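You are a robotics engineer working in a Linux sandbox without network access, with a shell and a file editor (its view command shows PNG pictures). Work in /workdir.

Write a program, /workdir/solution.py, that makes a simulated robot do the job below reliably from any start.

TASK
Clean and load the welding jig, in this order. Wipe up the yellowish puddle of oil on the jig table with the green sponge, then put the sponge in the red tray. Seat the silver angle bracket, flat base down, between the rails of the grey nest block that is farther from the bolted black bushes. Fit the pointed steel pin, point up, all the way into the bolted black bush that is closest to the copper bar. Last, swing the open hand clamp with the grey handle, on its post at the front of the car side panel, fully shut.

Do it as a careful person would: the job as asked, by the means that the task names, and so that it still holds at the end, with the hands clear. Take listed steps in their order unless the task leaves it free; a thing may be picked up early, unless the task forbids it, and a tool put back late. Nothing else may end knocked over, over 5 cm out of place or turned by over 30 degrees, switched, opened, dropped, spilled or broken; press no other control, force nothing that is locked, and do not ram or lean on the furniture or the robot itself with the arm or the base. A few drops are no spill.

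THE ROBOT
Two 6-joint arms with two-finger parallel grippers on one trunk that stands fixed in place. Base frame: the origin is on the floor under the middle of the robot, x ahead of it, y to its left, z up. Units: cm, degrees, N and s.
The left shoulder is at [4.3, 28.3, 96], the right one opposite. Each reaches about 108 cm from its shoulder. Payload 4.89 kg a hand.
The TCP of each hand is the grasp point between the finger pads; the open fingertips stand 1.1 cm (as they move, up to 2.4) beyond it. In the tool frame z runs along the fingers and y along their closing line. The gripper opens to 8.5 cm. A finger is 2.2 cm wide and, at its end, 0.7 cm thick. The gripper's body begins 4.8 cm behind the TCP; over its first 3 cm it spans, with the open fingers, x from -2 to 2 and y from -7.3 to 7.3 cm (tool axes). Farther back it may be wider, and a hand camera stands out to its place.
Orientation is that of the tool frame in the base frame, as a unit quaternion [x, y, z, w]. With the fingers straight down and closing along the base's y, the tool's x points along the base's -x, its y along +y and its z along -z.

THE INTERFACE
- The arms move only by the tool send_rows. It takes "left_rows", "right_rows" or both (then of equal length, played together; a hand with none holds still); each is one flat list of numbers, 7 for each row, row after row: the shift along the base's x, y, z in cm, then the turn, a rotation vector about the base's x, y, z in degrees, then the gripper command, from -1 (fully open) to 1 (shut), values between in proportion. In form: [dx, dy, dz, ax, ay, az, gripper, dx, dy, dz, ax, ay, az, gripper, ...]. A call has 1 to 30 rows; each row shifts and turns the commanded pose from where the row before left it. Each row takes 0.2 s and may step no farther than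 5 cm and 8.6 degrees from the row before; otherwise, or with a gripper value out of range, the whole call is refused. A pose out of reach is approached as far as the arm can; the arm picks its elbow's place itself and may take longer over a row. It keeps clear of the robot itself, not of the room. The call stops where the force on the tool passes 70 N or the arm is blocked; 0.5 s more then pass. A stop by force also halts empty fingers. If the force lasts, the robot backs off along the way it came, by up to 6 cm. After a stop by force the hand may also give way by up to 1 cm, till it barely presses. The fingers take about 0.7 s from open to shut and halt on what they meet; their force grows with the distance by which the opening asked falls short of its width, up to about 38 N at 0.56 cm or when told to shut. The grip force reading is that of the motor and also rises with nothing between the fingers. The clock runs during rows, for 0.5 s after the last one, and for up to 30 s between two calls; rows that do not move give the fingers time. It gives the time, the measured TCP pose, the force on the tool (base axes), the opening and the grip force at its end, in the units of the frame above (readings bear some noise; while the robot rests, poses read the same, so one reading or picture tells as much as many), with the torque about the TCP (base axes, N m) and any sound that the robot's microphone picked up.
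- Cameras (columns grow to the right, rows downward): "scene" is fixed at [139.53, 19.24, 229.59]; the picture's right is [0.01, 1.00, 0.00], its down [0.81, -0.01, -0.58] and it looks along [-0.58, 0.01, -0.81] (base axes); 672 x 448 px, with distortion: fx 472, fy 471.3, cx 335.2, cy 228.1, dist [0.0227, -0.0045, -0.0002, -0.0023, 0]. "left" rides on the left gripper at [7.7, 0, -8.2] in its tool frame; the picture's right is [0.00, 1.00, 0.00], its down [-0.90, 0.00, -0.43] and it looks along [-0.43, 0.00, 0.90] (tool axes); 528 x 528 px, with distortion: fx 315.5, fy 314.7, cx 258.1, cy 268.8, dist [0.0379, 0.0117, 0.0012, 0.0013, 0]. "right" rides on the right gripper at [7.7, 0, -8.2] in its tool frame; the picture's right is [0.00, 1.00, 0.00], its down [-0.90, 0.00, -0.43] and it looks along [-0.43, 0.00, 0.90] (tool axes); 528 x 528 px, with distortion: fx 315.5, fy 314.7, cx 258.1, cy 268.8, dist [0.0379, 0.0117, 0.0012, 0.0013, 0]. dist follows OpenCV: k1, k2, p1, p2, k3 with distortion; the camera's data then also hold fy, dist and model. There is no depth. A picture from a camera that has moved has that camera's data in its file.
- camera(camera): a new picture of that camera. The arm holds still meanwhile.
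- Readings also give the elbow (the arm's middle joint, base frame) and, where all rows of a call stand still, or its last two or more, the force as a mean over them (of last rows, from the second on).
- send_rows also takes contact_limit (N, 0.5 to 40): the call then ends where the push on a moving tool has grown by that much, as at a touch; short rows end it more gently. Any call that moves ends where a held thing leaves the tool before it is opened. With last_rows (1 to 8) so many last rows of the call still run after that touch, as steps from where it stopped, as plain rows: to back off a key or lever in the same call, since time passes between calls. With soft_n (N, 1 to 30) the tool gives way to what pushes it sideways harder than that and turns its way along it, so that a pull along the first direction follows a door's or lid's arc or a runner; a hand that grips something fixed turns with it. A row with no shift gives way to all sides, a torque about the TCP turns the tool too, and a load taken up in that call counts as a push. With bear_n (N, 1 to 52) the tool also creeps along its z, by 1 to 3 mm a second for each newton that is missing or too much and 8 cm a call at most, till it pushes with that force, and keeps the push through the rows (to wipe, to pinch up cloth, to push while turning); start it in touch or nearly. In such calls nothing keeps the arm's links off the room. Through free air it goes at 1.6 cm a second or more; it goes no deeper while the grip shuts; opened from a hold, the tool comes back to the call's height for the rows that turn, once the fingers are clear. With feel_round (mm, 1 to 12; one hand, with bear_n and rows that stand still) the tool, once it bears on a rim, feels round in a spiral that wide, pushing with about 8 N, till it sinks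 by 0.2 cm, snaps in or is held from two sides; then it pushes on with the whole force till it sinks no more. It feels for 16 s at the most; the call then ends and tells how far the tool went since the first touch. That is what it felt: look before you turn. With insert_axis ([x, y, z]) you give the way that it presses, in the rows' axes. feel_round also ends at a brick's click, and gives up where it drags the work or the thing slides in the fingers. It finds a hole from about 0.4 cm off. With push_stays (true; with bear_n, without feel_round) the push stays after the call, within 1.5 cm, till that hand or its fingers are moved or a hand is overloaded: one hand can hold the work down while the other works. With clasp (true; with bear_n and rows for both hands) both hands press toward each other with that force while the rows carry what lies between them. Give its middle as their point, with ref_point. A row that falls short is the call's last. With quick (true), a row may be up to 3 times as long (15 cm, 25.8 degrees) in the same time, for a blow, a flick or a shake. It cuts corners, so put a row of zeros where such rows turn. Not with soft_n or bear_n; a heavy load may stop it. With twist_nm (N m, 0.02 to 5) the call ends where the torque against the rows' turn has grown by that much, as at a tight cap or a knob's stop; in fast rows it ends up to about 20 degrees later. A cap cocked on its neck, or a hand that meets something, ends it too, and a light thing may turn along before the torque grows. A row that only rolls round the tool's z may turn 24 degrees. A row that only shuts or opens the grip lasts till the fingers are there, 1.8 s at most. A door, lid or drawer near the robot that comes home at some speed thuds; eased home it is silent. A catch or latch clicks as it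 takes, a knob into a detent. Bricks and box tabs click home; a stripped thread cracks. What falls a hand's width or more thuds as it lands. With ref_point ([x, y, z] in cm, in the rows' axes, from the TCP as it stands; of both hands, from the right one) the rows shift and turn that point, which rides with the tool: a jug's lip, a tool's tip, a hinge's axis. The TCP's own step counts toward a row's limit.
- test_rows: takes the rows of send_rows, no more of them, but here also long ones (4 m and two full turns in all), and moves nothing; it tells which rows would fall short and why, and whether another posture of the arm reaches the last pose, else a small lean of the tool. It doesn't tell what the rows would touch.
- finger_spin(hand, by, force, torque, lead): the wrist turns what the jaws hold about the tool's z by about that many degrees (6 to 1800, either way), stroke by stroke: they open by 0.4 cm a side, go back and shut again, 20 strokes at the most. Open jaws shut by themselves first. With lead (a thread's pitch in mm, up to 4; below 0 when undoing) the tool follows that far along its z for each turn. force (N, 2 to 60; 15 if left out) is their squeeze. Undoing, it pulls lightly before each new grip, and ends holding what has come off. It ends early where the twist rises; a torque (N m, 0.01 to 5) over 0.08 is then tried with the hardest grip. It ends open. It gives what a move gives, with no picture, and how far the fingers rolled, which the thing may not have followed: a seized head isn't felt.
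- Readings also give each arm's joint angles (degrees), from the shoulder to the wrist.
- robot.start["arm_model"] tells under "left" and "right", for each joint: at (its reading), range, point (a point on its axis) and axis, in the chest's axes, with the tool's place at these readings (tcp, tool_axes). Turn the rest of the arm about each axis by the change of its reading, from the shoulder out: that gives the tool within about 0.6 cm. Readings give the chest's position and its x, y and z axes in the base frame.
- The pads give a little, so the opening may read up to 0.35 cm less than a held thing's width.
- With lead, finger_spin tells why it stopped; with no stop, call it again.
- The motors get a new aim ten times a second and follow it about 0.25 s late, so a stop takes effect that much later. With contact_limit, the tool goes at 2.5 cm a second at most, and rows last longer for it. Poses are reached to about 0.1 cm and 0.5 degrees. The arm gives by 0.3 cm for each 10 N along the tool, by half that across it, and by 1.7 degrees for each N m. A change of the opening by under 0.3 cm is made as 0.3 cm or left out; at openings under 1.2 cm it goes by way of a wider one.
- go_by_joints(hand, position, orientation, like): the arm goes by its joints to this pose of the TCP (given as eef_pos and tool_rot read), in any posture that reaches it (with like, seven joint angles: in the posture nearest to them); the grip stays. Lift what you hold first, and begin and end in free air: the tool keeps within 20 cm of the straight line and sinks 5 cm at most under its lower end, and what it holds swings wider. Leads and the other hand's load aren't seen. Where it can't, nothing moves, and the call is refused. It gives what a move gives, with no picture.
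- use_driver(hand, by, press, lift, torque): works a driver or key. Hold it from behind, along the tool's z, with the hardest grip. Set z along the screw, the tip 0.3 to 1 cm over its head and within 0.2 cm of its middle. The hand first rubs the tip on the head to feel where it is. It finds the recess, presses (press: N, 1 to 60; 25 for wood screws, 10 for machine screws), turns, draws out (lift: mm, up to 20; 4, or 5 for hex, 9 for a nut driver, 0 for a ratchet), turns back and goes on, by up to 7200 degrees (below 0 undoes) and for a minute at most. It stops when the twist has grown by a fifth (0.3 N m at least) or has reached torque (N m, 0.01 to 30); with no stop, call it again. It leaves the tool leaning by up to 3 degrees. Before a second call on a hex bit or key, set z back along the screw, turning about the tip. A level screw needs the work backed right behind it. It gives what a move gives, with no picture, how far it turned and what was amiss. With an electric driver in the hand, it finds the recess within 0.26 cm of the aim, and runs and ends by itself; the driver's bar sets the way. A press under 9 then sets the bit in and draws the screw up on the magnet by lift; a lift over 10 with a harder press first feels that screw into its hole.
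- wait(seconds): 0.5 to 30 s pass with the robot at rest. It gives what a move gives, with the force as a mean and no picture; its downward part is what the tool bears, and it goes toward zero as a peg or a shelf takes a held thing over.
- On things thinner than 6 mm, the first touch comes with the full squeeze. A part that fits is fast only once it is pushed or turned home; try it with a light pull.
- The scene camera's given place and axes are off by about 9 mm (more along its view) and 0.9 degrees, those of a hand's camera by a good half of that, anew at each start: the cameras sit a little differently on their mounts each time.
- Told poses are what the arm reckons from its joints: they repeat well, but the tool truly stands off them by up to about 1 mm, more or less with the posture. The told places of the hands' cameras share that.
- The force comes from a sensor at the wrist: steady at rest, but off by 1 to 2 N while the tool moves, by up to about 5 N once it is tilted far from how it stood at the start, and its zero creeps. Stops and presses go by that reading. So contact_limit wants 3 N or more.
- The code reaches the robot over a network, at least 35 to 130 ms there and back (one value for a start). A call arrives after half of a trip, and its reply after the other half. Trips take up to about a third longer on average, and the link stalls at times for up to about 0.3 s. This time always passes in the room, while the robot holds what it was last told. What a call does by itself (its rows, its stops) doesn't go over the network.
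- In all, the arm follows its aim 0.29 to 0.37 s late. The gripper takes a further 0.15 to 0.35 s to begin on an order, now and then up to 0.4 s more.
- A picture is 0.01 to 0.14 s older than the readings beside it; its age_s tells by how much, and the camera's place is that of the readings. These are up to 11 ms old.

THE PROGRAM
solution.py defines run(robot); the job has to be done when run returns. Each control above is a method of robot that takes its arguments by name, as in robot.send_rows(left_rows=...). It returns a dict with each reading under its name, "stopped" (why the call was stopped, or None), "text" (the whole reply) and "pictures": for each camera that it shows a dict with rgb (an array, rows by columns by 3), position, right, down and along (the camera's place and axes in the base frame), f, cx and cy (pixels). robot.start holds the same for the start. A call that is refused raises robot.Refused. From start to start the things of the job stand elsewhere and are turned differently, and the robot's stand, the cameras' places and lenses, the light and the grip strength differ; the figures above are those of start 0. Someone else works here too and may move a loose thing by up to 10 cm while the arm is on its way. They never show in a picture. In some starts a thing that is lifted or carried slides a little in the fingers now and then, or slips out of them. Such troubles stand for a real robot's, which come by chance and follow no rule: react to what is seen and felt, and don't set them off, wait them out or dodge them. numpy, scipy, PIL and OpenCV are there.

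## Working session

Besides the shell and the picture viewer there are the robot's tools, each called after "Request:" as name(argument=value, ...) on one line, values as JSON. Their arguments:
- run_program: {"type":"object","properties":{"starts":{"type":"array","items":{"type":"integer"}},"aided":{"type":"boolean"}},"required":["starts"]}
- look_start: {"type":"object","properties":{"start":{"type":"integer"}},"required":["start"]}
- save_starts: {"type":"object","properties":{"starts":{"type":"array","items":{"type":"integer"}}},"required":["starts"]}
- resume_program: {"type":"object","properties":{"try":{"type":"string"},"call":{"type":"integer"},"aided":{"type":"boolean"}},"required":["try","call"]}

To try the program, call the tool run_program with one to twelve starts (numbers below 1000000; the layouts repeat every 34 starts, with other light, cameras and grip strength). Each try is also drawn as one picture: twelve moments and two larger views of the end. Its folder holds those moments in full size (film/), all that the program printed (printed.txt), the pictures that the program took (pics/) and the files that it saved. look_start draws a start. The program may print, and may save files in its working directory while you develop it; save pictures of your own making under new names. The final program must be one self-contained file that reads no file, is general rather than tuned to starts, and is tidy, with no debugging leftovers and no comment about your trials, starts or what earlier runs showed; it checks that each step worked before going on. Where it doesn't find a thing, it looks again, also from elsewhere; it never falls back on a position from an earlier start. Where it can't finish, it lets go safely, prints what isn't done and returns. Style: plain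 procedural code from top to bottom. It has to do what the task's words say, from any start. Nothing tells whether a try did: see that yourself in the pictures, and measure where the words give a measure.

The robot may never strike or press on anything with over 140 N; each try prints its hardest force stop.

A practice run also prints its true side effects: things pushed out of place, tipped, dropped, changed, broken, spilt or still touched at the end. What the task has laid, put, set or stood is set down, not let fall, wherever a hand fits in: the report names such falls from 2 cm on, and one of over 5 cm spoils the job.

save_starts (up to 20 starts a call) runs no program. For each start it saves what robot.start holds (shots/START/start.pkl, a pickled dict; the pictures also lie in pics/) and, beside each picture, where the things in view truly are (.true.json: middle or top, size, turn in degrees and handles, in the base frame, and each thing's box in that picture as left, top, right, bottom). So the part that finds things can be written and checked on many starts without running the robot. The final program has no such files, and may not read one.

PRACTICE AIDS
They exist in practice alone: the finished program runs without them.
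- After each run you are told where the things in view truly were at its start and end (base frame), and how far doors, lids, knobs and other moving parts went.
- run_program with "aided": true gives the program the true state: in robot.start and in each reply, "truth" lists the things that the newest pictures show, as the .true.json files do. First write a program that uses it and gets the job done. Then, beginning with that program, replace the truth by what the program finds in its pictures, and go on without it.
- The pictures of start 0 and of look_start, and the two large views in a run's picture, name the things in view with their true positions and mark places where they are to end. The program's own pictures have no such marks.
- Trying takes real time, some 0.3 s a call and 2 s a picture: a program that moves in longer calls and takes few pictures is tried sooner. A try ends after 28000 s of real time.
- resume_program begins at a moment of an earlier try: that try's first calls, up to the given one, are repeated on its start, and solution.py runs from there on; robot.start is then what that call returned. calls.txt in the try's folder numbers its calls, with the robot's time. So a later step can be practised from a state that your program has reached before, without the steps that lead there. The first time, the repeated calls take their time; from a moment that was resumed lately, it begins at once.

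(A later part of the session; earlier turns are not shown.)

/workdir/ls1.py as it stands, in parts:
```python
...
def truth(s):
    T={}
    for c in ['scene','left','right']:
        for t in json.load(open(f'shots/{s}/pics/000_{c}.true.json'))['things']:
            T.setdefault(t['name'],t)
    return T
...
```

```bash
cd /workdir && cat src/70_wipe.py src/75_parts.py
```

```text
# ---------------------------------------------------------------- step 1: the oil and the sponge

def above_surroundings(values, seen):
    """A map less its median over the 15 cm round each place."""
    filled = np.where(seen, values - np.median(values[seen]), 0)
    coarse = np.clip(filled[::5, ::5] * 250 + 128, 0, 255).astype(np.uint8)
    surroundings = (cv2.medianBlur(coarse, 15).astype(np.float32) - 128) / 250
    return cv2.GaussianBlur(filled - cv2.resize(surroundings, filled.shape[::-1]), (0, 0), 1.0)


def oil_in(view, centre, reach):
    """Patches within reach of centre that are yellower and darker than the table, as places 0.2 cm apart."""
    steps = np.arange(-reach, reach, 0.2)
    places = np.dstack([*np.meshgrid(centre[0] + steps, centre[1] + steps), np.full((len(steps),) * 2, state["table"])])
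    pixels = project(view, places)
    red, blue, bright = np.moveaxis(tints(view), 2, 0)
    coloured = (np.abs(red) > 0.2) | (blue < -0.5) | (bright < -0.6)
    usable = view["clear"] * (cv2.dilate(coloured.astype(np.uint8), np.ones((7, 7))) == 0)
    seen = sample(usable.astype(np.float32), pixels) > 0.99
    if seen.mean() < 0.02:
        return []
    yellower = above_surroundings(sample(red / 2 - blue, pixels), seen)
    darker = above_surroundings(sample(-blue - bright, pixels), seen)
    oily = np.minimum(yellower, darker / 1.3)
    count, labels, stats, _ = cv2.connectedComponentsWithStats((seen & (oily > 0.06)).astype(np.uint8))
    return [places[labels == k] for k in range(1, count)
            if stats[k, cv2.CC_STAT_AREA] >= 5 and np.percentile(oily[labels == k], 75) > 0.085]


def find_puddle(hand, views):
    """The largest oily patch in the front strip of the table."""
    for attempt in range(3):
        patches = [patch for view in views for patch in oil_in(view, state["strip"][1], 55)
                   if 100 < len(patch) < 3500 and np.ptp(patch, axis=0).max() < 18
                   and abs((patch.mean(axis=0) - state["strip"][1]) @ direction(state["back"])) < 16]
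        trace("patches", [(patch.mean(axis=0)[:2].round(1).tolist(), round(len(patch) * 0.04)) for patch in patches])
        if patches:
            return max(patches, key=len)
        views = [look_at(hand, place, 40, state["back"] + 30 * attempt, 15 * attempt, -15) for place in state["strip"]]
    raise Trouble("the puddle of oil was not found")


def take_sponge(hand):
    """Pick the sponge up by its long sides; returns its pose in the tool's frame."""
    for _ in range(4):
        pose = locate(hand, "sponge")
        yaws = sorted((0, 180), key=lambda yaw: abs(wrap(heading(pose[1][:, 0]) + yaw - outward(hand, pose[0]) + 20)))
        grips = [(3.3 * Z, tool_turn(yaw)) for yaw in yaws]
        if reach_for(hand, "sponge", grips, 8.4, 5.0):
            set_opening(hand, 4.2)
            grasp = compose(invert(tool_pose(hand)), state["things"]["sponge"])
            state["held"] = hand, "sponge"
            move(hand, shifted(state["aims"][hand], 2 * Z), 1.0)
            if holds(hand, "sponge"):
                return grasp
        let_go(hand, 8.4)
    raise Trouble("the sponge could not be picked up")


def plan_stroke(hand, oil, grasp):
    """The straight stroke that passes over the most oil and keeps clear of everything else."""
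    others, options = neighbours("sponge"), []
    rim = SPONGE["corners"][SPONGE["corners"][:, 2] == 0][::2] + 0.5 * Z
    rim = np.vstack([rim, grid(1.5, 4.5, 3, 0) + 0.5 * Z, box((-1.1, 1.1), (-3.6, 3.6), (1.5,))])
    now = heading(compose(state["aims"][hand], grasp)[1][:, 0])
    for twist, sideways, run_up in itertools.product(range(-90, 90, 15), (True, False), (4.5, 2.5, 1.0)):
        axes = turn((now + twist) * Z)
        way, across = (axes[:, 1], axes[:, 0]) if sideways else (axes[:, 0], axes[:, 1])
        half = 3.6 if sideways else 2.2
        low, high = (oil @ across).min(), (oil @ across).max()
        lanes = np.array([(low + high) / 2]) + (np.array([0, -1.5, 1.5]) if high - low < 2 * half else
                                                np.array([-1, 1]) * ((high - low) / 2 - half + 0.5))
        for lane in lanes:
            covered = np.abs(oil @ across - lane) <= half
            if not covered.any():
                continue
            ends = [at_height(lane * across + end * way, state["table"])
                    for end in ((oil[covered] @ way).min() - run_up, (oil[covered] @ way).max() + run_up)]
            swept = (np.linspace(*ends, 8)[:, None] + rim @ axes.T).reshape(-1, 3)
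            if gap_to(others, swept).min() > 1.2:
                cost = -covered.mean() - 0.03 * run_up + abs(twist) / 900 + 0.02 * abs(lane - (low + high) / 2)
                options.append((cost, [compose((end, axes), invert(grasp)) for end in ends]))
    options = [[shifted(a, 6 * Z), a, b, shifted(b, 6 * Z)] for _, (a, b) in sorted(options, key=lambda o: o[0])[:25]]
    return easiest(hand, options)


def wipe_once(hand, stops):
    """Press the sponge down at one end of the stroke and rub it to the other end and back."""
    _, start, end, _ = stops
    travel(hand, (at_height(start[0], state["table"] + CRUISING_HEIGHT), start[1]), shifted(start, 1.5 * Z), step=3.0)
    lower_to_touch(hand, shifted(start, -1.0 * Z), 4, 0.4)
    for goal in (end, start):
        here = state["aims"][hand]
        send(hand, between(here, (at_height(goal[0], here[0][2]), goal[1]), 1.0), bear_n=7)
    move(hand, shifted(state["aims"][hand], 3 * Z), 1.0)


def wipe_oil(hand, puddle):
    """Wipe until no oil is seen; returns the held sponge's pose in the tool's frame."""
    centre, grasp, strokes = puddle.mean(axis=0), None, 0
    for _ in range(9):
        grasp = grasp or take_sponge(hand)
        try:
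            yaw = heading(-state["aims"][hand][1][:, 0])
            view = look_with(hand, ("sponge", grasp), centre, 26, yaw, 0, -25)
            patches = [patch for patch in oil_in(view, centre, 14)
                       if np.linalg.norm(patch[:, None] - puddle[::5], axis=2).min() < 6]
            trace("oil", [round(len(patch) * 0.04, 1) for patch in patches], in_sight(view, puddle).mean())
            if not holds(hand, "sponge"):
                raise Trouble("the sponge slipped out")
            if strokes and not patches:
                return grasp
            stops = plan_stroke(hand, np.vstack(patches) if patches else puddle, grasp)
            if stops is None:
                raise Trouble("there is no room to wipe")
            wipe_once(hand, stops)
            strokes += 1
        except Trouble:
            if holds(hand, "sponge"):
                raise
            state["things"]["sponge"], grasp = compose(tool_pose(hand), grasp), None
            let_go(hand, 8.4)
    raise Trouble("some oil is left")


def sponge_in_tray(hand):
    view = look_at(hand, state["things"]["tray"][0], 32, state["back"], 0, -14)
    tray = recognise("tray", [view])
    green = [lay_patch(view, blob, state["table"] + 3.2) for blob in blobs(view, "green", 300)[:1]]
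    if tray is None or not green:
        return False
    centre, yaw, length, width = green[0]
    state["things"].update(tray=tray, sponge=(at_height(centre, state["table"] + TRAY_FLOOR), turn(yaw * Z)))
    corners = (box((-length / 2, length / 2), (-width / 2, width / 2), (0,)) @ turn(yaw * Z).T + centre - tray[0]) @ tray[1]
    trace("sponge in tray", np.abs(corners).max(axis=0))
    return np.all(np.abs(corners[:, :2]) < (10, 5))


def stow_sponge(hand, grasp):
    for _ in range(4):
        grasp = grasp or take_sponge(hand)
        try:
            tray = locate(hand, "tray", ("sponge", grasp))
            goals = [compose(compose(tray, (TRAY_FLOOR * Z, turn(yaw * Z))), invert(grasp)) for yaw in (0, 180)]
            goals.sort(key=lambda goal: angle_between(goal[1][:, 0], state["aims"][hand][1][:, 0]))
            stops = easiest(hand, [[shifted(goal, 9 * Z), goal] for goal in goals])
            if stops is None:
                raise Trouble("the tray is out of reach")
            travel(hand, stops[0], shifted(stops[1], 4 * Z), step=3.0)
            view = look(hand)
            cover(view, SPONGE["corners"] @ compose(tool_pose(hand), grasp)[1].T + compose(tool_pose(hand), grasp)[0], 25)
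            pose, score = fit(TRAY, tray, [view], ON_TABLE, (9, 6, 4, 3))
            trace("tray before", pose[0] - tray[0], score)
            if score < GOOD_FIT["tray"] or np.linalg.norm(pose[0] - tray[0]) > 0.8:
                continue
            lower_to_touch(hand, shifted(stops[1], -0.8 * Z), 3.5, 0.4)
            trace("sponge down", tool_pose(hand)[0] - stops[1][0])
        except Trouble:
            if holds(hand, "sponge"):
                raise
        state["things"]["sponge"], grasp = compose(tool_pose(hand), grasp), None
        let_go(hand, 7.0)
        if sponge_in_tray(hand):
            return
    raise Trouble("the sponge is not in the tray")


# ---------------------------------------------------------------- step 2: the bracket

def wall_grips(pose, hand):
    """Tool poses, in the bracket's frame, that pinch the middle of its upright wall from above."""
    yaws = sorted((0, 180), key=lambda yaw: abs(wrap(heading(pose[1][:, 0]) + yaw - outward(hand, pose[0]) + 20)))
    grips = []
    for lean, yaw in itertools.product((0, -15, 15, -28, 28), yaws):
        axes = tool_turn(yaw, lean)
        lowest = 1.75 + 1.1 * abs(np.sin(np.radians(lean)))
        grips.append((np.array([0, 2.375, lowest]) - axes[:, 2] * fingertip_reach(0.3), axes))
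    return grips


def seat_for(nest, bracket):
    """The bracket's pose in the nest that takes the smaller turn."""
    return max([compose(nest, (np.zeros(3), turn(yaw * Z))) for yaw in (0, 180)],
               key=lambda seat: seat[1][:, 0] @ bracket[1][:, 0])


def lower_bracket(hand, nest, grasp):
    """Line the held bracket up with the pocket and lower it, with small nudges while it lands on a rail."""
    for nudge in spiral(0.08):
        view = look(hand)
        grasp = in_hand(hand, "bracket", grasp, view)
        if grasp is None:
            return
        bracket = compose(tool_pose(hand), grasp)
        seen, score = fit(NEST, nest, [view], ON_TABLE, (4, 3, 2, 2), [(BRACKET, bracket)])
        trace("nest", round(score, 2), (seen[0] - nest[0]) @ nest[1], turn_vector(seen[1] @ nest[1].T))
        seat = seat_for(seen if score > 0.3 else nest, bracket)
        line_up(hand, grasp, compose(seat, (nudge + (RAIL_HEIGHT + 0.4) * Z, np.eye(3))))
        above = state["aims"][hand]
        lower_to_touch(hand, shifted(above, -(RAIL_HEIGHT + 0.8) * Z), 3.5, 0.15)
        state["things"]["bracket"] = compose(tool_pose(hand), grasp)
        trace("bracket down", nudge, state["things"]["bracket"][0][2] - nest[0][2])
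        if state["things"]["bracket"][0][2] - nest[0][2] < 0.4:
            return
        move(hand, shifted(above, 0.5 * Z), 1.0)


def bracket_seated(hand, nest):
    views = [look_at(hand, nest[0], 22, state["back"] + twist, lean) for twist, lean in ((-50, 0), (0, 30))]
    guess = state["things"]["bracket"]
    pose, score = max([fit(BRACKET, start, views, ANY_WAY, others=[(NEST, nest)]) for start in (guess, seat_for(nest, guess))],
                      key=lambda result: result[1])
    offset = (pose[0] - nest[0]) @ nest[1]
    trace("seated", round(score, 2), offset, angle_between(pose[1][:, 2], Z))
    if score > GOOD_FIT["bracket"]:
        state["things"]["bracket"] = pose
    return score > GOOD_FIT["bracket"] and np.abs(offset).max() < 0.3 and angle_between(pose[1][:, 2], Z) < 3


def seat_bracket(hand, nest):
    for _ in range(5):
        pose = locate(hand, "bracket")
        seat = seat_for(nest, pose)

        def onward(grip):
            return carrying_stops("bracket", invert(grip), pose, seat, 7) + [compose(seat, grip)]

        if not reach_for(hand, "bracket", wall_grips(pose, hand), 2.6, 3.5, onward):
            let_go(hand, 2.6)
            continue
        set_opening(hand, 0)
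        state["held"] = hand, "bracket"
        pose, score = fit(BRACKET, state["things"]["bracket"], [look(hand)], ON_TABLE)
        trace("gripped", pose[0], score)
        grasp = compose(invert(tool_pose(hand)), pose)
        try:
            if holds(hand, "bracket"):
                travel(hand, *carrying_stops("bracket", grasp, pose, seat, 7), step=2.0)
                lower_bracket(hand, nest, grasp)
        except Trouble:
            if holds(hand, "bracket"):
                raise
        let_go(hand, 2.2)
        if bracket_seated(hand, nest):
            return
    raise Trouble("the bracket is not seated")


# ---------------------------------------------------------------- step 3: the pin

def pin_grips(pose, hand):
    """Tool poses, in the upright pin's frame, that lean over it with the camera looking down its axis."""
    grips = []
    for lean, twist in itertools.product((40, 48), (35, -35, 60, -60, 90, -90, 125, -125)):
        toward = outward(hand, pose[0]) + twist
        axes = swing(Z, pose[1][:, 2]) @ tool_turn(toward + 180, lean, toward)
        grips.append(compose(invert(pose), (pose[0] + 5.7 * pose[1][:, 2] - axes[:, 2], axes)))
    return grips


def upright_over(place, pin):
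    return place, swing(pin[1][:, 2], Z) @ pin[1]


def lower_pin(hand, bush, grasp):
    """Line the held pin up with the bore and push it home, with small nudges while it lands on the rim."""
    for nudge in spiral(0.08):
        grasp = in_hand(hand, "pin", grasp, look(hand))
        if grasp is None:
            return
        line_up(hand, grasp, upright_over(bush[0] + nudge + (BUSH_HEIGHT + 0.5) * Z, compose(tool_pose(hand), grasp)))
        above = state["aims"][hand]
        lower_to_touch(hand, shifted(above, -1.3 * Z), 3.5, 0.15)
        height = compose(tool_pose(hand), grasp)[0][2] - bush[0][2]
        trace("pin down", nudge, height)
        if height < BUSH_HEIGHT - 0.5:
            lower_to_touch(hand, shifted(above, -(BUSH_HEIGHT + 0.9) * Z), 10, 0.25)
            state["things"]["pin"] = compose(tool_pose(hand), grasp)
            trace("pin home", state["things"]["pin"][0][2] - bush[0][2])
            return
        move(hand, shifted(above, 0.5 * Z), 1.0)


def pin_fitted(hand, bush):
    views = [look_at(hand, bush[0] + 4 * Z, 20, state["back"] + twist, lean) for twist, lean in ((-70, 30), (0, 30))]
    guess = state["things"]["pin"]
    pose, score = max([fit(PIN, start, views, ANY_WAY, others=[(BUSH, bush)]) for start in (guess, upright_over(bush[0], guess))],
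                      key=lambda result: result[1])
    trace("fitted", round(score, 2), pose[0] - bush[0], angle_between(pose[1][:, 2], Z))
    if score > GOOD_FIT["pin"]:
        state["things"]["pin"] = pose
    return score > GOOD_FIT["pin"] and abs(pose[0][2] - bush[0][2]) < 0.25 and np.linalg.norm(pose[0] - bush[0]) < 0.5


def fit_pin(hand, bush):
    for _ in range(5):
        pose = locate(hand, "pin")

        def onward(grip):
            stops = carrying_stops("pin", invert(grip), pose, (bush[0], pose[1]), 3.5)
            return stops + [compose((bush[0], pose[1]), grip)]

        if not reach_for(hand, "pin", pin_grips(pose, hand), 4.5, 5.0, onward):
            let_go(hand, 4.5)
            continue
        set_opening(hand, 2.3)
        set_opening(hand, 0)
        state["held"] = hand, "pin"
        pose, score = fit(PIN, state["things"]["pin"], [look(hand)], SLIDING)
        trace("gripped", pose[0] - state["things"]["pin"][0], score)
        grasp = compose(invert(tool_pose(hand)), pose)
        try:
            if holds(hand, "pin"):
                goal = bush[0], pose[1]
                lifted, over = carrying_stops("pin", grasp, pose, goal, 3.5)
                short = shifted(over, -5 * unit(flat(over[1][:, 2])))
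                travel(hand, lifted, short, step=2.0)
                view = look(hand)
                seen, score = fit(BUSH, bush, [view], SLIDING, (8, 5, 3, 2, 2), [(PIN, compose(tool_pose(hand), grasp))])
                trace("bush", round(score, 2), seen[0] - bush[0])
                travel(hand, over, step=2.0)
                lower_pin(hand, seen if score > 0.4 else bush, grasp)
        except Trouble:
            if holds(hand, "pin"):
                raise
        let_go(hand, 3.6, 6)
        if pin_fitted(hand, bush):
            return
    raise Trouble("the pin is not in the bush")
```

```bash
cd /workdir && cat src/80_clamp.py src/90_run.py dev/rec.py
```

```text
# ---------------------------------------------------------------- step 4: the clamp

def clamp_pose(pivot, facing, elevation):
    """A clamp whose handle stands this high above the level, and shuts toward the heading facing."""
    hinge = np.cross(Z, direction(facing))
    return pivot, turn(hinge * elevation) @ np.array([-direction(facing), Z, hinge]).T


def handle_elevation(clamp):
    return np.degrees(np.arctan2(clamp[1][2, 0], clamp[1][2, 1]))


def clamp_freedom(clamp):
    return np.vstack([LEVEL, np.r_[0, 0, 0, clamp[1][:, 2]]])


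def grey_handle(clamp, view):
    points = np.linspace(10.5 * X, 17.5 * X, 8) @ clamp[1].T + clamp[0]
    red, blue, _ = np.median(sample(tints(view), project(view, points)[None])[0], axis=0)
    return in_sight(view, points).all() and abs(red) < 0.3 and abs(blue) < 0.3


def spot_clamp(view, elevations):
    """The best match to an open grey clamp along the front of the car panel, or None."""
    jig = turn((state["back"] - 90) * Z)
    tiles = grid(8, 80, 8, 8) @ jig.T + state["front"]
    guesses = [clamp_pose(tile, state["back"], elevation) for tile in tiles[in_sight(view, tiles)]
               for elevation in elevations]
    found = search(CLAMP, guesses, [view], grid(0.75, 4.5, 4.5, 4.5), 0.75, SHIFTING, 12, lambda pose: grey_handle(pose, view))
    trace("spot clamp", found[0][0][0] if found else None, found[0][1] if found else 0)
    return found[0][0] if found and found[0][1] > 0.38 else None


def keep_clear_of(clamp):
    """Make the clamp's post known to the planning of paths."""
    state["room"][1:] = [(CLAMP_POST, (clamp[0], turn((state["back"] - 90) * Z)))]


def look_at_clamp(hand, pivot, aside):
    """A picture from above, with the line of sight turned aside from the plane in which the handle swings."""
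    aside *= np.sign(wrap(outward(hand, pivot) - state["back"] + 30))
    options = [[looking_pose(pivot + 6 * Z, tool_turn(state["back"] + aside + twist, lean), distance)]
               for twist, distance, lean in itertools.product((0, -12, 12), (42, 50), (45, 55, 65, 75))]
    stops = easiest(hand, options, 8)
    if stops is None:
        raise Trouble("no reachable place to look at the clamp from")
    travel(hand, *stops)
    return look(hand)


def measure_clamp(hand, guess):
    """The clamp's exact pose from two close pictures, or None if no grey clamp is there."""
    views = [look_at_clamp(hand, guess[0], aside) for aside in (30, 60)]
    guesses = [clamp_pose(guess[0], state["back"], elevation) for elevation in np.arange(HANDLE_OPEN - 15, 120, 5)]
    clamp, score = search(CLAMP, guesses, views, grid(0.5, 5, 5, 5), 0.5, clamp_freedom(guess), 3)[0]
    trace("clamp", clamp[0], handle_elevation(clamp), heading(clamp[1][:, 2]), score)
    return clamp if score > 0.42 and grey_handle(clamp, views[1]) else None


def find_clamp(hand, guess):
    """Go by the first sighting; failing that, look along the front of the panel."""
    along = np.cross(direction(state["back"]), Z)
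    for shift in (None, -35, 0, 35):
        if shift is not None:
            guess = spot_clamp(look_at_clamp(hand, state["front"] + shift * along, 20), (20, HANDLE_OPEN, 48))
        clamp = guess and measure_clamp(hand, guess)
        if clamp:
            keep_clear_of(clamp)
            return clamp
    raise Trouble("the clamp with the grey handle was not found")


def on_handle(clamp, elevation, slant):
    """Tool pose that holds the handle at this elevation; the wrist turns less far than the handle does."""
    facing = heading(np.cross(clamp[1][:, 2], Z))
    lean = 90 - HANDLE_OPEN + slant - 0.6 * (elevation - HANDLE_OPEN)
    return clamp[0] + 15 * clamp_pose(clamp[0], facing, elevation)[1][:, 0], tool_turn(facing, lean)


def drawn_back(pose, distance):
    return shifted(pose, -distance * pose[1][:, 2])


def choose_swing(clamp):
    """The hand, and the slant of its fingers to the handle, that can make the whole swing."""
    hands = sorted(state["arms"], key=lambda hand: np.linalg.norm(state["arms"][hand]["points"][0] - clamp[0]))
    for hand, slant in itertools.product(hands, (0, 15, 30, 45)):
        arc = [on_handle(clamp, elevation, slant) for elevation in np.linspace(handle_elevation(clamp), HANDLE_SHUT + 4, 6)]
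        stops = [drawn_back(arc[0], 11)] + arc + [drawn_back(arc[-1], 7)]
        if gap_to([(CLAMP, clamp)], np.linspace(state["aims"][hand][0], stops[0][0], 30)).min() > 4 \
                and plan(hand, stops, 8.0)[1] > 8 and easiest(hand, [stops], 8):
            return hand, slant
    raise Trouble("no hand can reach the clamp's handle")


def swing_handle(clamp):
    """Take the handle, swing it over till it meets its stop, let go and go back."""
    hand, slant = choose_swing(clamp)
    home, start = state["aims"][hand], handle_elevation(clamp)
    grasp = on_handle(clamp, start, slant)
    trace("swing", hand, slant)
    travel(hand, drawn_back(grasp, 11))
    set_opening(hand, 7.0)
    if not move(hand, grasp, 0.5, contact_limit=8):
        set_opening(hand, 0)
        if 2.4 < opening(hand) < 3.6:
            for last, step, force in ((HANDLE_SHUT - 5, 2.0, 25), (HANDLE_SHUT + 4, 0.7, 15)):
                arc = [on_handle(clamp, elevation, slant) for elevation in np.arange(start + step, last, step)]
                if send(hand, arc, contact_limit=force):
                    break
                start = max(start, last - step)
        trace("swung", tool_force(hand), state["heard"])
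        set_opening(hand, 7.0)
    move(hand, drawn_back(state["aims"][hand], 7), 2.0)
    travel(hand, home)


def shut_clamp(hand, guess):
    set_opening(hand, FULL_OPENING)
    clamp = find_clamp(hand, guess)
    for _ in range(3):
        swing_handle(clamp)
        guesses = [clamp_pose(clamp[0], state["back"], elevation) for elevation in np.arange(HANDLE_OPEN, 120, 3)]
        clamp, score = search(CLAMP, guesses, [look(hand)], grid(1, 0, 0, 0), 0.5, clamp_freedom(clamp)[4:], 4)[0]
        trace("clamp after", handle_elevation(clamp), score)
        if score > 0.35 and handle_elevation(clamp) > HANDLE_SHUT - 2.5:
            return
        clamp = find_clamp(hand, clamp)
    raise Trouble("the clamp is not shut")


def trace(*words):
    pass


def run(robot):
    start = robot.start
    state.clear()
    state.update(robot=robot, readings=dict(start), heard=[], room=[], table=0.0, things={}, fixed=[], held=None,
                 arms={hand: read_arm(start, hand) for hand in ("left", "right")},
                 mounts={name: np.zeros(6) for name in ("left", "right", "scene")},
                 grips={"left": -1.0, "right": -1.0})
    state["aims"] = {hand: tool_pose(hand) for hand in state["arms"]}
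    hand, nest, bush, views = survey(start)
    clamp = spot_clamp(view_of("scene", start["pictures"]["scene"]), (HANDLE_OPEN,))
    if clamp:
        keep_clear_of(clamp)
    puddle = find_puddle(hand, views)
    stow_sponge(hand, wipe_oil(hand, puddle))
    seat_bracket(hand, nest)
    fit_pin(hand, bush)
    shut_clamp(hand, clamp)

import pickle as _pk, time as _tm, traceback as _tb
np.set_printoptions(precision=2,suppress=True,linewidth=170)
_run=run; _out=[]
def trace(*w): _out.append('[%d] '%(len(state['robot'].log)-1)+' '.join(str(np.round(x,2)) if isinstance(x,(float,np.floating)) else str(x) for x in w))
class _Rec:
    def __init__(s,robot): s._r=robot; s.start=robot.start; s.Refused=robot.Refused; s.log=[('start',{},s._strip(robot.start))]; s.tr={}
    def _strip(s,r): return {**r,'pictures':{k:{a:b for a,b in p.items() if a!='rgb'} for k,p in r.get('pictures',{}).items()}} if isinstance(r,dict) else r
    def __getattr__(s,n):
        def f(**k):
            r=getattr(s._r,n)(**k); s.log.append((n,k,s._strip(r)))
            if n!='test_rows' and r.get('stopped') and 'as much as was asked' not in r['stopped']: trace('STOP:',r['stopped'])
            for l in r.get('text','').splitlines():
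                if n!='test_rows' and not l.startswith(('left_','right_','chest','clock','right joints','left joints','taken','stopped')): trace('TEXT:',l)
                if n=='test_rows' and 'short' in l: trace('test:',l[:130])
            for t in r.get('truth',[]):
                if 'centre' in t and 'clamp' not in t['name']:
                    c=np.array(t['centre']); o=s.tr.get(t['name'])
                    if o is not None and np.linalg.norm(c-o)>.5 and not (state.get('held') and state['held'][1] in t['name']): trace('TRUTH moved',t['name'],o,c,t.get('yaw'),t.get('tilt'))
                    s.tr[t['name']]=c
            return r
        return f
def run(robot):
    r=_Rec(robot); t=_tm.process_time(); end='ok'
    try: _run(r)
    except Exception as e: _out.append(_tb.format_exc()); end='EXC '+repr(e)
    _pk.dump(r.log,open('log.pkl','wb')); open('out.txt','w').write('\n'.join(_out)+'\n')
    _pk.dump({k:v for k,v in state.items() if k not in('robot','readings','fixed','room')}|{'fixedposes':[p for m,p in state['fixed']]},open('state.pkl','wb'))
    print(end,'cpu',round(_tm.process_time()-t))
```

```bash
cd /workdir && cat dv.py dvv.py t11.py t12.py t17.py ls1.py vw.py; ls; ls runs
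```

```text
# offline helpers
import pickle,glob,sys,time,json
from mont import mont
def use(*names):
    g=sys._getframe(1).f_globals
    for n in names:
        for f in glob.glob(f'/workdir/src/{n}*.py'): exec(compile(open(f).read(),f,'exec'),g); exec(compile(open(f).read(),f,'exec'),globals()) if False else None
np.set_printoptions(precision=2,suppress=True,linewidth=170)
state['mounts']={k:np.zeros(6) for k in('left','right','scene')}
def tool_of(view):
    a=np.radians(25.5); C=np.array([[0,1,0],[-np.cos(a),0,-np.sin(a)],[-np.sin(a),0,np.cos(a)]]).T
    R=view['told'][1]@C.T; return view['told'][0]-R@CAMERA_ON_TOOL,R
def oldviews(d,openings={}):
    out=[]
    for i,f in enumerate(sorted(glob.glob(f'{d}/snap*.pkl'))):
        r=pickle.load(open(f,'rb')); v=make_view(r['cam'],r['pictures'][r['cam']]); v['truth']=r.get('truth')
        if r['cam']!='scene': cover_gripper(v,tool_of(v),openings.get(i,8.53))
        out.append(v)
    return out
def show(view,items,centre,half,size=500,txt='',mask=True):
    u,v=project(view,centre); k=size/(2*half)
    M=np.array([[k,0,size/2-k*u],[0,k,size/2-k*v]]); rgb=255*(view['rgb']/255)**.75
    if mask: rgb=rgb+(view['clear']==0)[...,None]*np.array([35,0,0])
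    im=cv2.warpAffine(np.clip(rgb,0,255).astype(np.uint8),M,(size,size),flags=cv2.INTER_CUBIC)
    for model,pose in items:
        _,px,_,_=outline(model,pose,view)
        for q in px@M[:,:2].T+M[:,2]: cv2.circle(im,(int(q[0]*16),int(q[1]*16)),14,(255,0,0),-1,cv2.LINE_AA,4)
    cv2.putText(im,txt,(5,20),0,0.6,(255,0,255),2); return im
def runviews(d):
    log=pickle.load(open(f'{d}/log.pkl','rb')); out=[]; rd={}; state['arms']={'left':0,'right':0}; state['readings']=rd
    files=sorted(glob.glob(f'{d}/pics/*.png')); files=[f for f in files if not f.split('/')[-1].startswith('000')]; k=0
    for i,(n,kw,r) in enumerate(log):
        if n=='test_rows': continue
        rd.update(r)
        for c,p in r['pictures'].items():
            if i==0: f=f'{d}/pics/000_{c}.png'
            else: f=files[k]; k+=1; assert f.endswith(c+'.png')
            v=view_of(c,dict(p,rgb=cv2.imread(f)[:,:,::-1])); v['truth']={t['name']:t for t in r.get('truth',[])}; v['call']=i; v['file']=f
            if c!='scene': v['tool']=tool_pose(c); v['opening']=opening(c)
            out.append(v)
    return out
from dv import *
import ls1
use('00','10','11','2','30','80'); exec(open('dvv.py').read())
def setup(s):
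    d=pickle.load(open(f'shots/{s}/start.pkl','rb')); T=ls1.truth(s)
    state.update(readings=dict(d),room=[],table=71.0,arms={h:read_arm(d,h) for h in('left','right')},grips={'left':-1,'right':-1})
    state['aims']={h:tool_pose(h) for h in state['arms']}
    t=T['front middle hand clamp']; ax=unit(t['axis']); V=np.cross(Z,ax); state['back']=heading(V); pv=np.array(t['pivot'])
    return clamp_pose(pv,state['back'],34)
if __name__=='__main__':
  for s in (0,1,15,24,29,32,28):
    c=setup(s); print('start',s,c[0])
    for hand in('left','right'):
        row=[]
        for side in (0,180):
          for o0,o1 in ((0,0),(15,15),(30,30),(45,45),(60,60),(0,30),(15,45),(30,60),(15,60),(30,75)):
            stops=[]
            for a in (0,20,40,60,78):
                o=o0+(o1-o0)*a/78
                cp=clamp_pose(c[0],state['back'],34+a)
                stops.append((cp[0]+15*cp[1][:,0],tool_turn(state['back']+side,56-a+o,state['back'])))
            stops=[shifted(stops[0],-10*stops[0][1][:,2])]+stops+[shifted(stops[-1],-6*stops[-1][1][:,2])]
            row.append(int(plan(hand,stops)[1]))
        print('  ',hand,row[:10],row[10:])
from dv import *
use('00')
log=pickle.load(open(sys.argv[1]+'/log.pkl','rb'))
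for i in eval(sys.argv[2]):
    n,k,r=log[i]
    if n in('test_rows','camera'): continue
    h=sys.argv[3] if len(sys.argv)>3 else 'right'
    print(i,n,{a:(len(b)//7 if 'rows' in a else b) for a,b in k.items()},r[h+'_eef_pos'],r[h+'_contact_force'],r[h+'_moment'],r[h+'_gripper_width'],r[h+'_grasp_force'],r['clock'],(r['stopped'] or '')[:40])
from dv import *
use('00','10','11','2','30'); exec(open('dvv.py').read())
V=runviews(sys.argv[1]); calls=eval(sys.argv[2]); ims=[]
for v in V:
    if v['call'] in calls:
        im=cv2.resize(v['rgb'].astype(np.uint8),(528,528)); cv2.putText(im,f"c{v['call']}",(5,30),0,1,(255,0,255),2); ims.append(im)
        if len(sys.argv)>5: t=v['truth'].get(sys.argv[5]); print(v['call'],t and {k:t[k] for k in t if k not in('name','size','box')})
mont(ims,int(sys.argv[3]),'v/a.png',float(sys.argv[4]))
import json,pickle,sys,numpy as np
def truth(s):
    T={}
    for c in ['scene','left','right']:
        for t in json.load(open(f'shots/{s}/pics/000_{c}.true.json'))['things']:
            T.setdefault(t['name'],t)
    return T
if __name__=='__main__':
  for s in range(40):
    d=pickle.load(open(f'shots/{s}/start.pkl','rb'))
    T=truth(s)
    print(s,' '.join(f"{n.split()[-1][:4]}{(t.get('centre') or t.get('top'))}{t.get('yaw','')}".replace(' ','') for n,t in T.items()), d['pictures']['scene']['rgb'].shape[:2], d['pictures']['left']['rgb'].shape[:2])
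from dv import *
use('00','10','11','2','30'); exec(open('dvv.py').read())
V=runviews(sys.argv[1]); sel=eval(sys.argv[2]); sc=float(sys.argv[4]) if len(sys.argv)>4 else .6
ims=[]
for i in sel:
    if i<len(V):
        im=cv2.resize(V[i]['rgb'].astype(np.uint8),(528,528)); cv2.putText(im,f"{i} c{V[i]['call']}",(5,30),0,1,(255,0,255),2); ims.append(im)
mont(ims,int(sys.argv[3]),sys.argv[5] if len(sys.argv)>5 else 'v/a.png',sc); print(len(V))
__pycache__
dev
dv.py
dvv.py
ls1.py
m1.npy
mk.sh
mont.py
ms.py
off.py
pics
runs
shots
solution.py
src
start0
t1.py
t10.py
t11.py
t12.py
t13.py
t14.py
t15.py
t16.py
t17.py
t18.py
t19.py
t2.py
t20.py
t3.py
t4.py
t5.py
t6.py
t7.py
t8.py
t9.py
v
vw.py
003_start1
004_start1
005_start1
006_start1
006_start28
006_start32
007_start1
007_start28
008_start0
008_start1
008_start15
008_start24
008_start28
008_start29
008_start32
```

```bash
cd /workdir && cat runs/008_start1/out.txt | cut -c1-220; echo; cat runs/008_start0/out.txt | cut -c1-200
```

```text
[21] calibration [ 0.4   0.05 -0.78 -0.32  0.25  0.18] [57.25 20.52 74.04 85.55 -7.79 74.02] 9 0.01
[24] bush [101.14 -26.25  70.98] 0.67
[24] bush [ 95.45 -20.56  70.98] 0.73
[24] recognise tray False [28.98 26.19 70.98] 0.78
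[24] recognise sponge False [ 53.74 -12.7   70.98] 0.71
[24] recognise bracket False [64.27 -2.05 70.98] 0.58
[24] recognise pin False [ 72.86 -13.47  70.98] 0.58
[24] spot clamp [ 43.58  48.51 115.68] 0.57
[24] patches [([45.3, 7.2], 40), ([45.2, 7.2], 41)]
[27] locate sponge [ 53.7  -12.67  70.98] 0.76
[27] recognise sponge False [ 53.7  -12.67  70.98] 0.76
[31] still sponge [ 0.06 -0.07  0.  ] 0.75
[34] still sponge [ 0.06 -0.08  0.  ] 0.7
[40] oil [41.2] 1.0
[50] oil [] 1.0
[53] locate tray [28.97 26.22 70.98] 0.71
[53] recognise tray False [28.97 26.22 70.98] 0.71
[56] tray before [ 0.02 -0.07  0.  ] 0.71
[57] sponge down [0.23 0.07 0.46]
[62] recognise tray False [29.02 26.25 70.98] 0.66
[62] sponge in tray [4.69 3.38 3.2 ]
[65] locate bracket [64.33 -2.09 70.98] 0.61
[67] TRUTH moved gusset bracket [64.3 -2.1 72.8] [64.5 -8.  72.8] -48.0 0
[68] TRUTH moved gusset bracket [64.5 -8.  72.8] [ 64.5 -10.2  72.8] -48.0 0
[69] still bracket [ 0.   -0.14  0.  ] 0.04
[73] locate bracket [64.22 -1.82 70.98] 0.08
[73] recognise bracket False [ 64.55 -10.26  70.98] 0.62
[77] still bracket [-0.14  0.04  0.  ] 0.51
[80] still bracket [ 0.12 -0.01  0.  ] 0.59
[83] gripped [ 64.67 -10.1   70.98] 0.36
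[84] STOP: stopped in row 5 (right hand): the held thing left the tool; the commanded pose is now the measured one
[92] seated 0.26 [0.09 0.13 0.12] 3.96
[95] locate bracket [ 64.28 -10.3   70.98] 0.29
[95] recognise bracket False [65.41 -9.49 70.98] 0.56
[99] still bracket [-0.06  0.02  0.  ] 0.57
[102] still bracket [ 0.07 -0.03  0.  ] 0.6
[105] gripped [65.43 -9.43 70.98] 0.6
[107] in hand bracket 0.6 [0.08 0.   0.05] [ 0.    0.94 -0.  ]
[107] nest 0.57 [-0.02 -0.01  0.  ] [0.  0.  0.1]
[116] lined up 7 [-0.05  0.02  0.  ]
[117] bracket down [0. 0. 0.] -0.01
[125] seated 0.6 [0.09 0.17 0.13] 3.79
[128] locate bracket [57.09 20.47 74.12] 0.59
[132] still bracket [ 0.06 -0.21  0.  ] 0.58
[135] still bracket [ 0.02 -0.03  0.  ] 0.49
[137] gripped [57.19 20.19 74.12] 0.5
[139] in hand bracket 0.53 [ 0.24 -0.    0.35] [ 0.   1.9 -0. ]
[139] nest 0.56 [ 0.   -0.04  0.  ] [0.   0.   0.34]
[140] lined up 0 [ 0.03 -0.    0.  ]
[141] bracket down [0. 0. 0.] 0.95
[143] in hand bracket 0.52 [ 0.02 -0.   -0.01] [ 0.   -0.07  0.  ]
[143] nest 0.55 [-0.01  0.02  0.  ] [0.   0.   0.01]
[147] lined up 3 [-0.01  0.01  0.  ]
[148] bracket down [0. 0. 0.] 0.87
[150] in hand bracket 0.52 [-0.04  0.    0.04] [-0.   -0.02  0.  ]
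[150] nest 0.55 [-0.04 -0.02  0.  ] [0.   0.   0.32]
[152] lined up 1 [-0.01 -0.01  0.  ]
[153] bracket down [0.06 0.06 0.  ] 0.85
[155] in hand bracket 0.51 [-0.01  0.    0.09] [0. 0. 0.]
[155] nest 0.55 [ 0. -0.  0.] [0. 0. 0.]
[164] lined up 7 [-0.01  0.12  0.  ]
[165] bracket down [-0.06  0.06  0.  ] 0.86
[167] in hand bracket 0.52 [-0.02  0.    0.01] [0.   0.13 0.  ]
[167] nest 0.54 [-0.02 -0.01  0.  ] [0.   0.   0.05]
[176] lined up 7 [0.08 0.03 0.  ]
[177] bracket down [-0.06 -0.06  0.  ] 0.85
[179] in hand bracket 0.51 [-0.01  0.    0.03] [ 0.    0.39 -0.  ]
[179] nest 0.53 [-0.01 -0.05  0.  ] [0.  0.  0.5]
[184] lined up 4 [-0.01 -0.03  0.  ]
[185] bracket down [ 0.06 -0.06  0.  ] 0.81
[187] in hand bracket 0.49 [0.   0.   0.02] [0.   0.47 0.  ]
[187] nest 0.55 [-0.    0.01  0.  ] [ 0.    0.   -0.03]
[193] lined up 5 [ 0.01 -0.01  0.  ]
[194] bracket down [0.   0.16 0.  ] 0.86
[196] in hand bracket 0.52 [0.   0.   0.01] [ 0.   0.7 -0. ]
[196] nest 0.53 [-0.01  0.01  0.  ] [0.   0.   0.07]
[204] lined up 7 [0.01 0.02 0.  ]
[205] bracket down [-0.11  0.11  0.  ] 0.87
[207] in hand bracket 0.49 [0.01 0.   0.02] [0.   0.62 0.  ]
[207] nest 0.54 [-0.01 -0.    0.  ] [0.  0.  0.1]
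[216] lined up 7 [0.05 0.   0.  ]
[217] bracket down [-0.16  0.    0.  ] 0.85
[219] in hand bracket 0.52 [ 0.02 -0.   -0.09] [ 0.    0.74 -0.  ]
[219] nest 0.55 [-0.02  0.02  0.  ] [0.   0.   0.07]
[227] lined up 7 [-0.02  0.02  0.  ]
[228] bracket down [-0.11 -0.11  0.  ] 0.85
[230] in hand bracket 0.49 [0.01 0.   0.05] [ 0.    0.73 -0.  ]
[230] nest 0.55 [-0.   -0.02  0.  ] [0.   0.   0.31]
[239] lined up 7 [-0.01  0.06  0.  ]
[240] bracket down [-0.   -0.16  0.  ] 0.84
[242] in hand bracket 0.51 [ 0.04  0.   -0.01] [0.   0.81 0.  ]
[242] nest 0.56 [-0.   -0.02  0.  ] [0.   0.   0.33]
[246] lined up 3 [-0.02 -0.01  0.  ]
[247] bracket down [ 0.11 -0.11  0.  ] 0.85
[249] in hand bracket 0.52 [-0.01  0.    0.05] [0.   0.69 0.  ]
[249] nest 0.55 [-0.01 -0.03  0.  ] [0.   0.   0.27]
[258] lined up 7 [-0.01  0.05  0.  ]
[259] bracket down [ 0.16 -0.    0.  ] 0.82
[261] in hand bracket 0.5 [0.   0.   0.04] [ 0.    0.71 -0.  ]
[261] nest 0.55 [-0.01  0.02  0.  ] [0.   0.   0.09]
[265] lined up 3 [-0.03 -0.01  0.  ]
[266] bracket down [0.11 0.11 0.  ] 0.82
[275] seated 0.57 [-0.07 -0.45  0.52] 10.16
[278] locate bracket [57.66 20.74 74.51] 0.48
[282] still bracket [-0.05 -0.02  0.  ] 0.57
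[285] still bracket [ 0.04 -0.04  0.  ] 0.5
[288] gripped [57.61 20.64 74.51] 0.52
[290] in hand bracket 0.6 [ 0.17 -0.   -0.17] [0.   1.25 0.  ]
[290] nest 0.57 [ 0.   -0.02  0.  ] [0.   0.   0.37]
[295] lined up 4 [-0.   -0.03  0.  ]
[296] bracket down [0. 0. 0.] 1.07
[298] in hand bracket 0.59 [-0.01  0.   -0.06] [-0.   -0.26 -0.  ]
[298] nest 0.57 [-0.02 -0.02  0.  ] [0.   0.   0.22]
[307] lined up 7 [ 0.04 -0.04  0.  ]
[308] bracket down [0. 0. 0.] 1.06
[310] in hand bracket 0.6 [ 0.   -0.   -0.06] [-0.  -0.3  0. ]
[310] nest 0.56 [-0.02 -0.01  0.  ] [0.   0.   0.14]
[319] lined up 7 [0.07 0.01 0.  ]
[320] bracket down [0.06 0.06 0.  ] 0.99
[322] in hand bracket 0.52 [0.07 0.   0.34] [ 0.    0.72 -0.  ]
[322] nest 0.55 [ 0.01 -0.01  0.  ] [0.   0.   0.25]
[331] lined up 7 [ 0.   -0.07  0.  ]
[332] bracket down [-0.06  0.06  0.  ] 1.07
[334] in hand bracket 0.63 [-0.    0.    0.08] [-0.   -0.01 -0.  ]
[334] nest 0.56 [-0.   -0.03  0.  ] [0.   0.   0.19]
[337] lined up 2 [0.01 0.02 0.  ]
[338] bracket down [-0.06 -0.06  0.  ] 0.06
[346] seated 0.61 [-0.02 -0.07 -0.08] 1.71
[349] locate pin [ 72.83 -13.39  70.98] 0.66
[353] still pin [-0.04 -0.06  0.  ] 0.88
[356] still pin [-0.01  0.02  0.  ] 0.89
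[359] gripped [-0.14  0.09  0.  ] 0.76
[360] STOP: stopped in row 4 (right hand): the held thing left the tool; the commanded pose is now the measured one
[368] fitted 0.1 [ 0.09 -0.17  0.31] 4.18
[371] locate pin [ 72.37 -13.19  70.98] 0.65
[375] still pin [-0.06 -0.03  0.  ] 0.89
[378] still pin [-0.01 -0.01  0.  ] 0.86
[381] gripped [ 0.03 -0.01  0.  ] 0.75
[382] STOP: stopped in row 6 (right hand): the held thing left the tool; the commanded pose is now the measured one
[390] fitted 0.12 [0.47 0.03 0.02] 5.77
[393] locate pin [ 72.74 -12.99  70.98] 0.13
[393] recognise pin False [59.13 -6.5  70.98] 0.09
[393] recognise pin True [ 72.84 -14.21  72.69] 0.6
Traceback (most recent call last):
  File "solution.py", line 1668, in run
    try: _run(r)
         ~~~~^^^
  File "solution.py", line 1642, in run
    fit_pin(hand, bush)
    ~~~~~~~^^^^^^^^^^^^
  File "solution.py", line 1463, in fit_pin
    if not reach_for(hand, "pin", pin_grips(pose, hand), 4.5, 5.0, onward):
           ~~~~~~~~~^^^^^^^^^^^^^^^^^^^^^^^^^^^^^^^^^^^^^^^^^^^^^^^^^^^^^^
  File "solution.py", line 1105, in reach_for
    raise Trouble(f"there is no room to take the {name}")
<run_path>.Trouble: there is no room to take the pin


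[21] calibration [-0.08  0.25  0.05 -0.15 -0.13 -0.15] [57.28 27.52 74.03 85.58 -0.8  74.02] 9 0.01
[24] bush [101.22 -19.3   70.97] 0.7
[24] bush [ 95.49 -13.57  70.97] 0.7
[24] recognise tray False [28.97 33.17 70.97] 0.75
[24] recognise sponge False [53.75 -5.67 70.97] 0.71
[24] recognise bracket False [64.32  4.93 70.97] 0.56
[24] recognise pin False [72.89 -6.48 70.97] 0.58
[24] spot clamp [ 44.22  55.98 118.38] 0.55
[24] patches [([45.3, 14.2], 41), ([45.3, 14.2], 42)]
[27] locate sponge [53.69 -5.71 70.97] 0.62
[27] recognise sponge False [53.69 -5.71 70.97] 0.63
[31] still sponge [ 0.1  -0.04  0.  ] 0.8
[34] still sponge [ 0.13 -0.14  0.  ] 0.65
[41] oil [42.2] 1.0
[51] oil [] 1.0
[54] locate tray [28.97 33.18 70.97] 0.74
[54] recognise tray False [28.97 33.18 70.97] 0.74
[57] tray before [ 0.07 -0.04  0.  ] 0.66
[58] sponge down [0.04 0.07 0.57]
[63] recognise tray False [28.98 33.21 70.97] 0.7
[63] sponge in tray [4.89 3.29 3.2 ]
[66] locate bracket [64.36  4.87 70.97] 0.57
[68] TRUTH moved gusset bracket [64.3  4.9 72.8] [65.   2.3 72.8] -47.0 0
[69] TRUTH moved gusset bracket [65.   2.3 72.8] [66.6 -3.4 72.8] -48.0 0
[70] still bracket [ 0.2  -0.16  0.  ] 0.02
[74] locate bracket [64.49  5.04 70.97] 0.06
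[74] recognise bracket False [66.64 -3.55 70.97] 0.61
[78] still bracket [-0.    0.09  0.  ] 0.59
[81] still bracket [-0.05 -0.04  0.  ] 0.63
[83] gripped [66.53 -3.55 70.97] 0.56
[85] in hand bracket 0.53 [-0.01  0.    0.13] [-0.    0.34  0.  ]
[85] nest 0.75 [-0.01  0.01  0.  ] [ 0.    0.   -0.12]
[90] lined up 4 [ 0.03 -0.02  0.  ]
[91] bracket down [0. 0. 0.] -0.01
[99] seated 0.59 [0.04 0.15 0.05] 2.34
[102] locate pin [72.84 -6.44 70.97] 0.68
[106] still pin [ 0.   -0.05  0.  ] 0.89
[109] still pin [-0.03  0.02  0.  ] 0.86
[112] gripped [-0.11  0.06  0.  ] 0.78
[114] bush 0.62 [-0.01  0.03  0.  ]
[116] in hand pin 0.66 [ 0.24 -0.   -0.14] [-0.    0.75 -0.  ]
[123] lined up 6 [-0.03 -0.01  0.  ]
[124] pin down [0. 0. 0.] 2.19
[125] pin home 0.27
[133] fitted 0.71 [-0.02  0.03  0.04] 0.09
[140] clamp [ 45.27  55.15 117.49] 34.28 134.62 0.66
[141] swing left 0
[147] TEXT: heard: click
[148] swung [-0.6 -1.2 -0.6] ['heard: click']
[152] clamp after 109.05 0.59
```

```bash
cd /workdir && ls runs/008_start1 runs/008_start0; python3 -c "
import ls1
T=ls1.truth(1)
for k,v in T.items(): print(k,{a:b for a,b in v.items() if a not in ('name','box')})
"
```

```text
runs/008_start0:
calls.txt
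film
film.png
log.pkl
out.txt
pics
printed.txt
solution.py
state.pkl

runs/008_start1:
calls.txt
film
film.png
log.pkl
out.txt
pics
printed.txt
solution.py
state.pkl
scouring sponge {'centre': [53.7, -12.7, 72.6], 'corners': [[59.0, -13.8, 71.3], [52.7, -7.4, 71.3], [48.5, -11.7, 71.3], [54.8, -18.0, 73.9]], 'top_z': 74.2}
shim tray {'centre': [29.0, 26.2, 72.5], 'size': [21.2, 10.0, 3.0], 'yaw': -45.0, 'tilt': 0, 'foot_top_z': [71.0, 74.0]}
gusset bracket {'centre': [64.3, -2.1, 72.8], 'size': [8.0, 5.0, 3.6], 'yaw': -45.0, 'tilt': 0, 'foot_top_z': [71.0, 74.6]}
left bracket nest {'top': [57.3, 20.5, 74.0], 'size': [8.2, 5.2], 'yaw': -45.0}
locating pin {'centre': [72.8, -13.4, 75.0], 'size': [2.6, 2.6, 8.0], 'yaw': -45.0, 'tilt': 0, 'foot_top_z': [71.0, 79.0]}
left pin bush {'top': [95.5, -20.5, 71.0], 'size': [1.7, 1.7], 'yaw': -45.0}
front middle hand clamp {'centre': [45.2, 48.1, 125.0], 'handles': [[36.9, 39.7, 125.5]], 'moves': 'turns', 'axis': [0.71, -0.71, 0.0], 'pivot': [45.3, 48.1, 117.5], 'now': 75.0, 'shut_open': [0.0, 75.0]}
```

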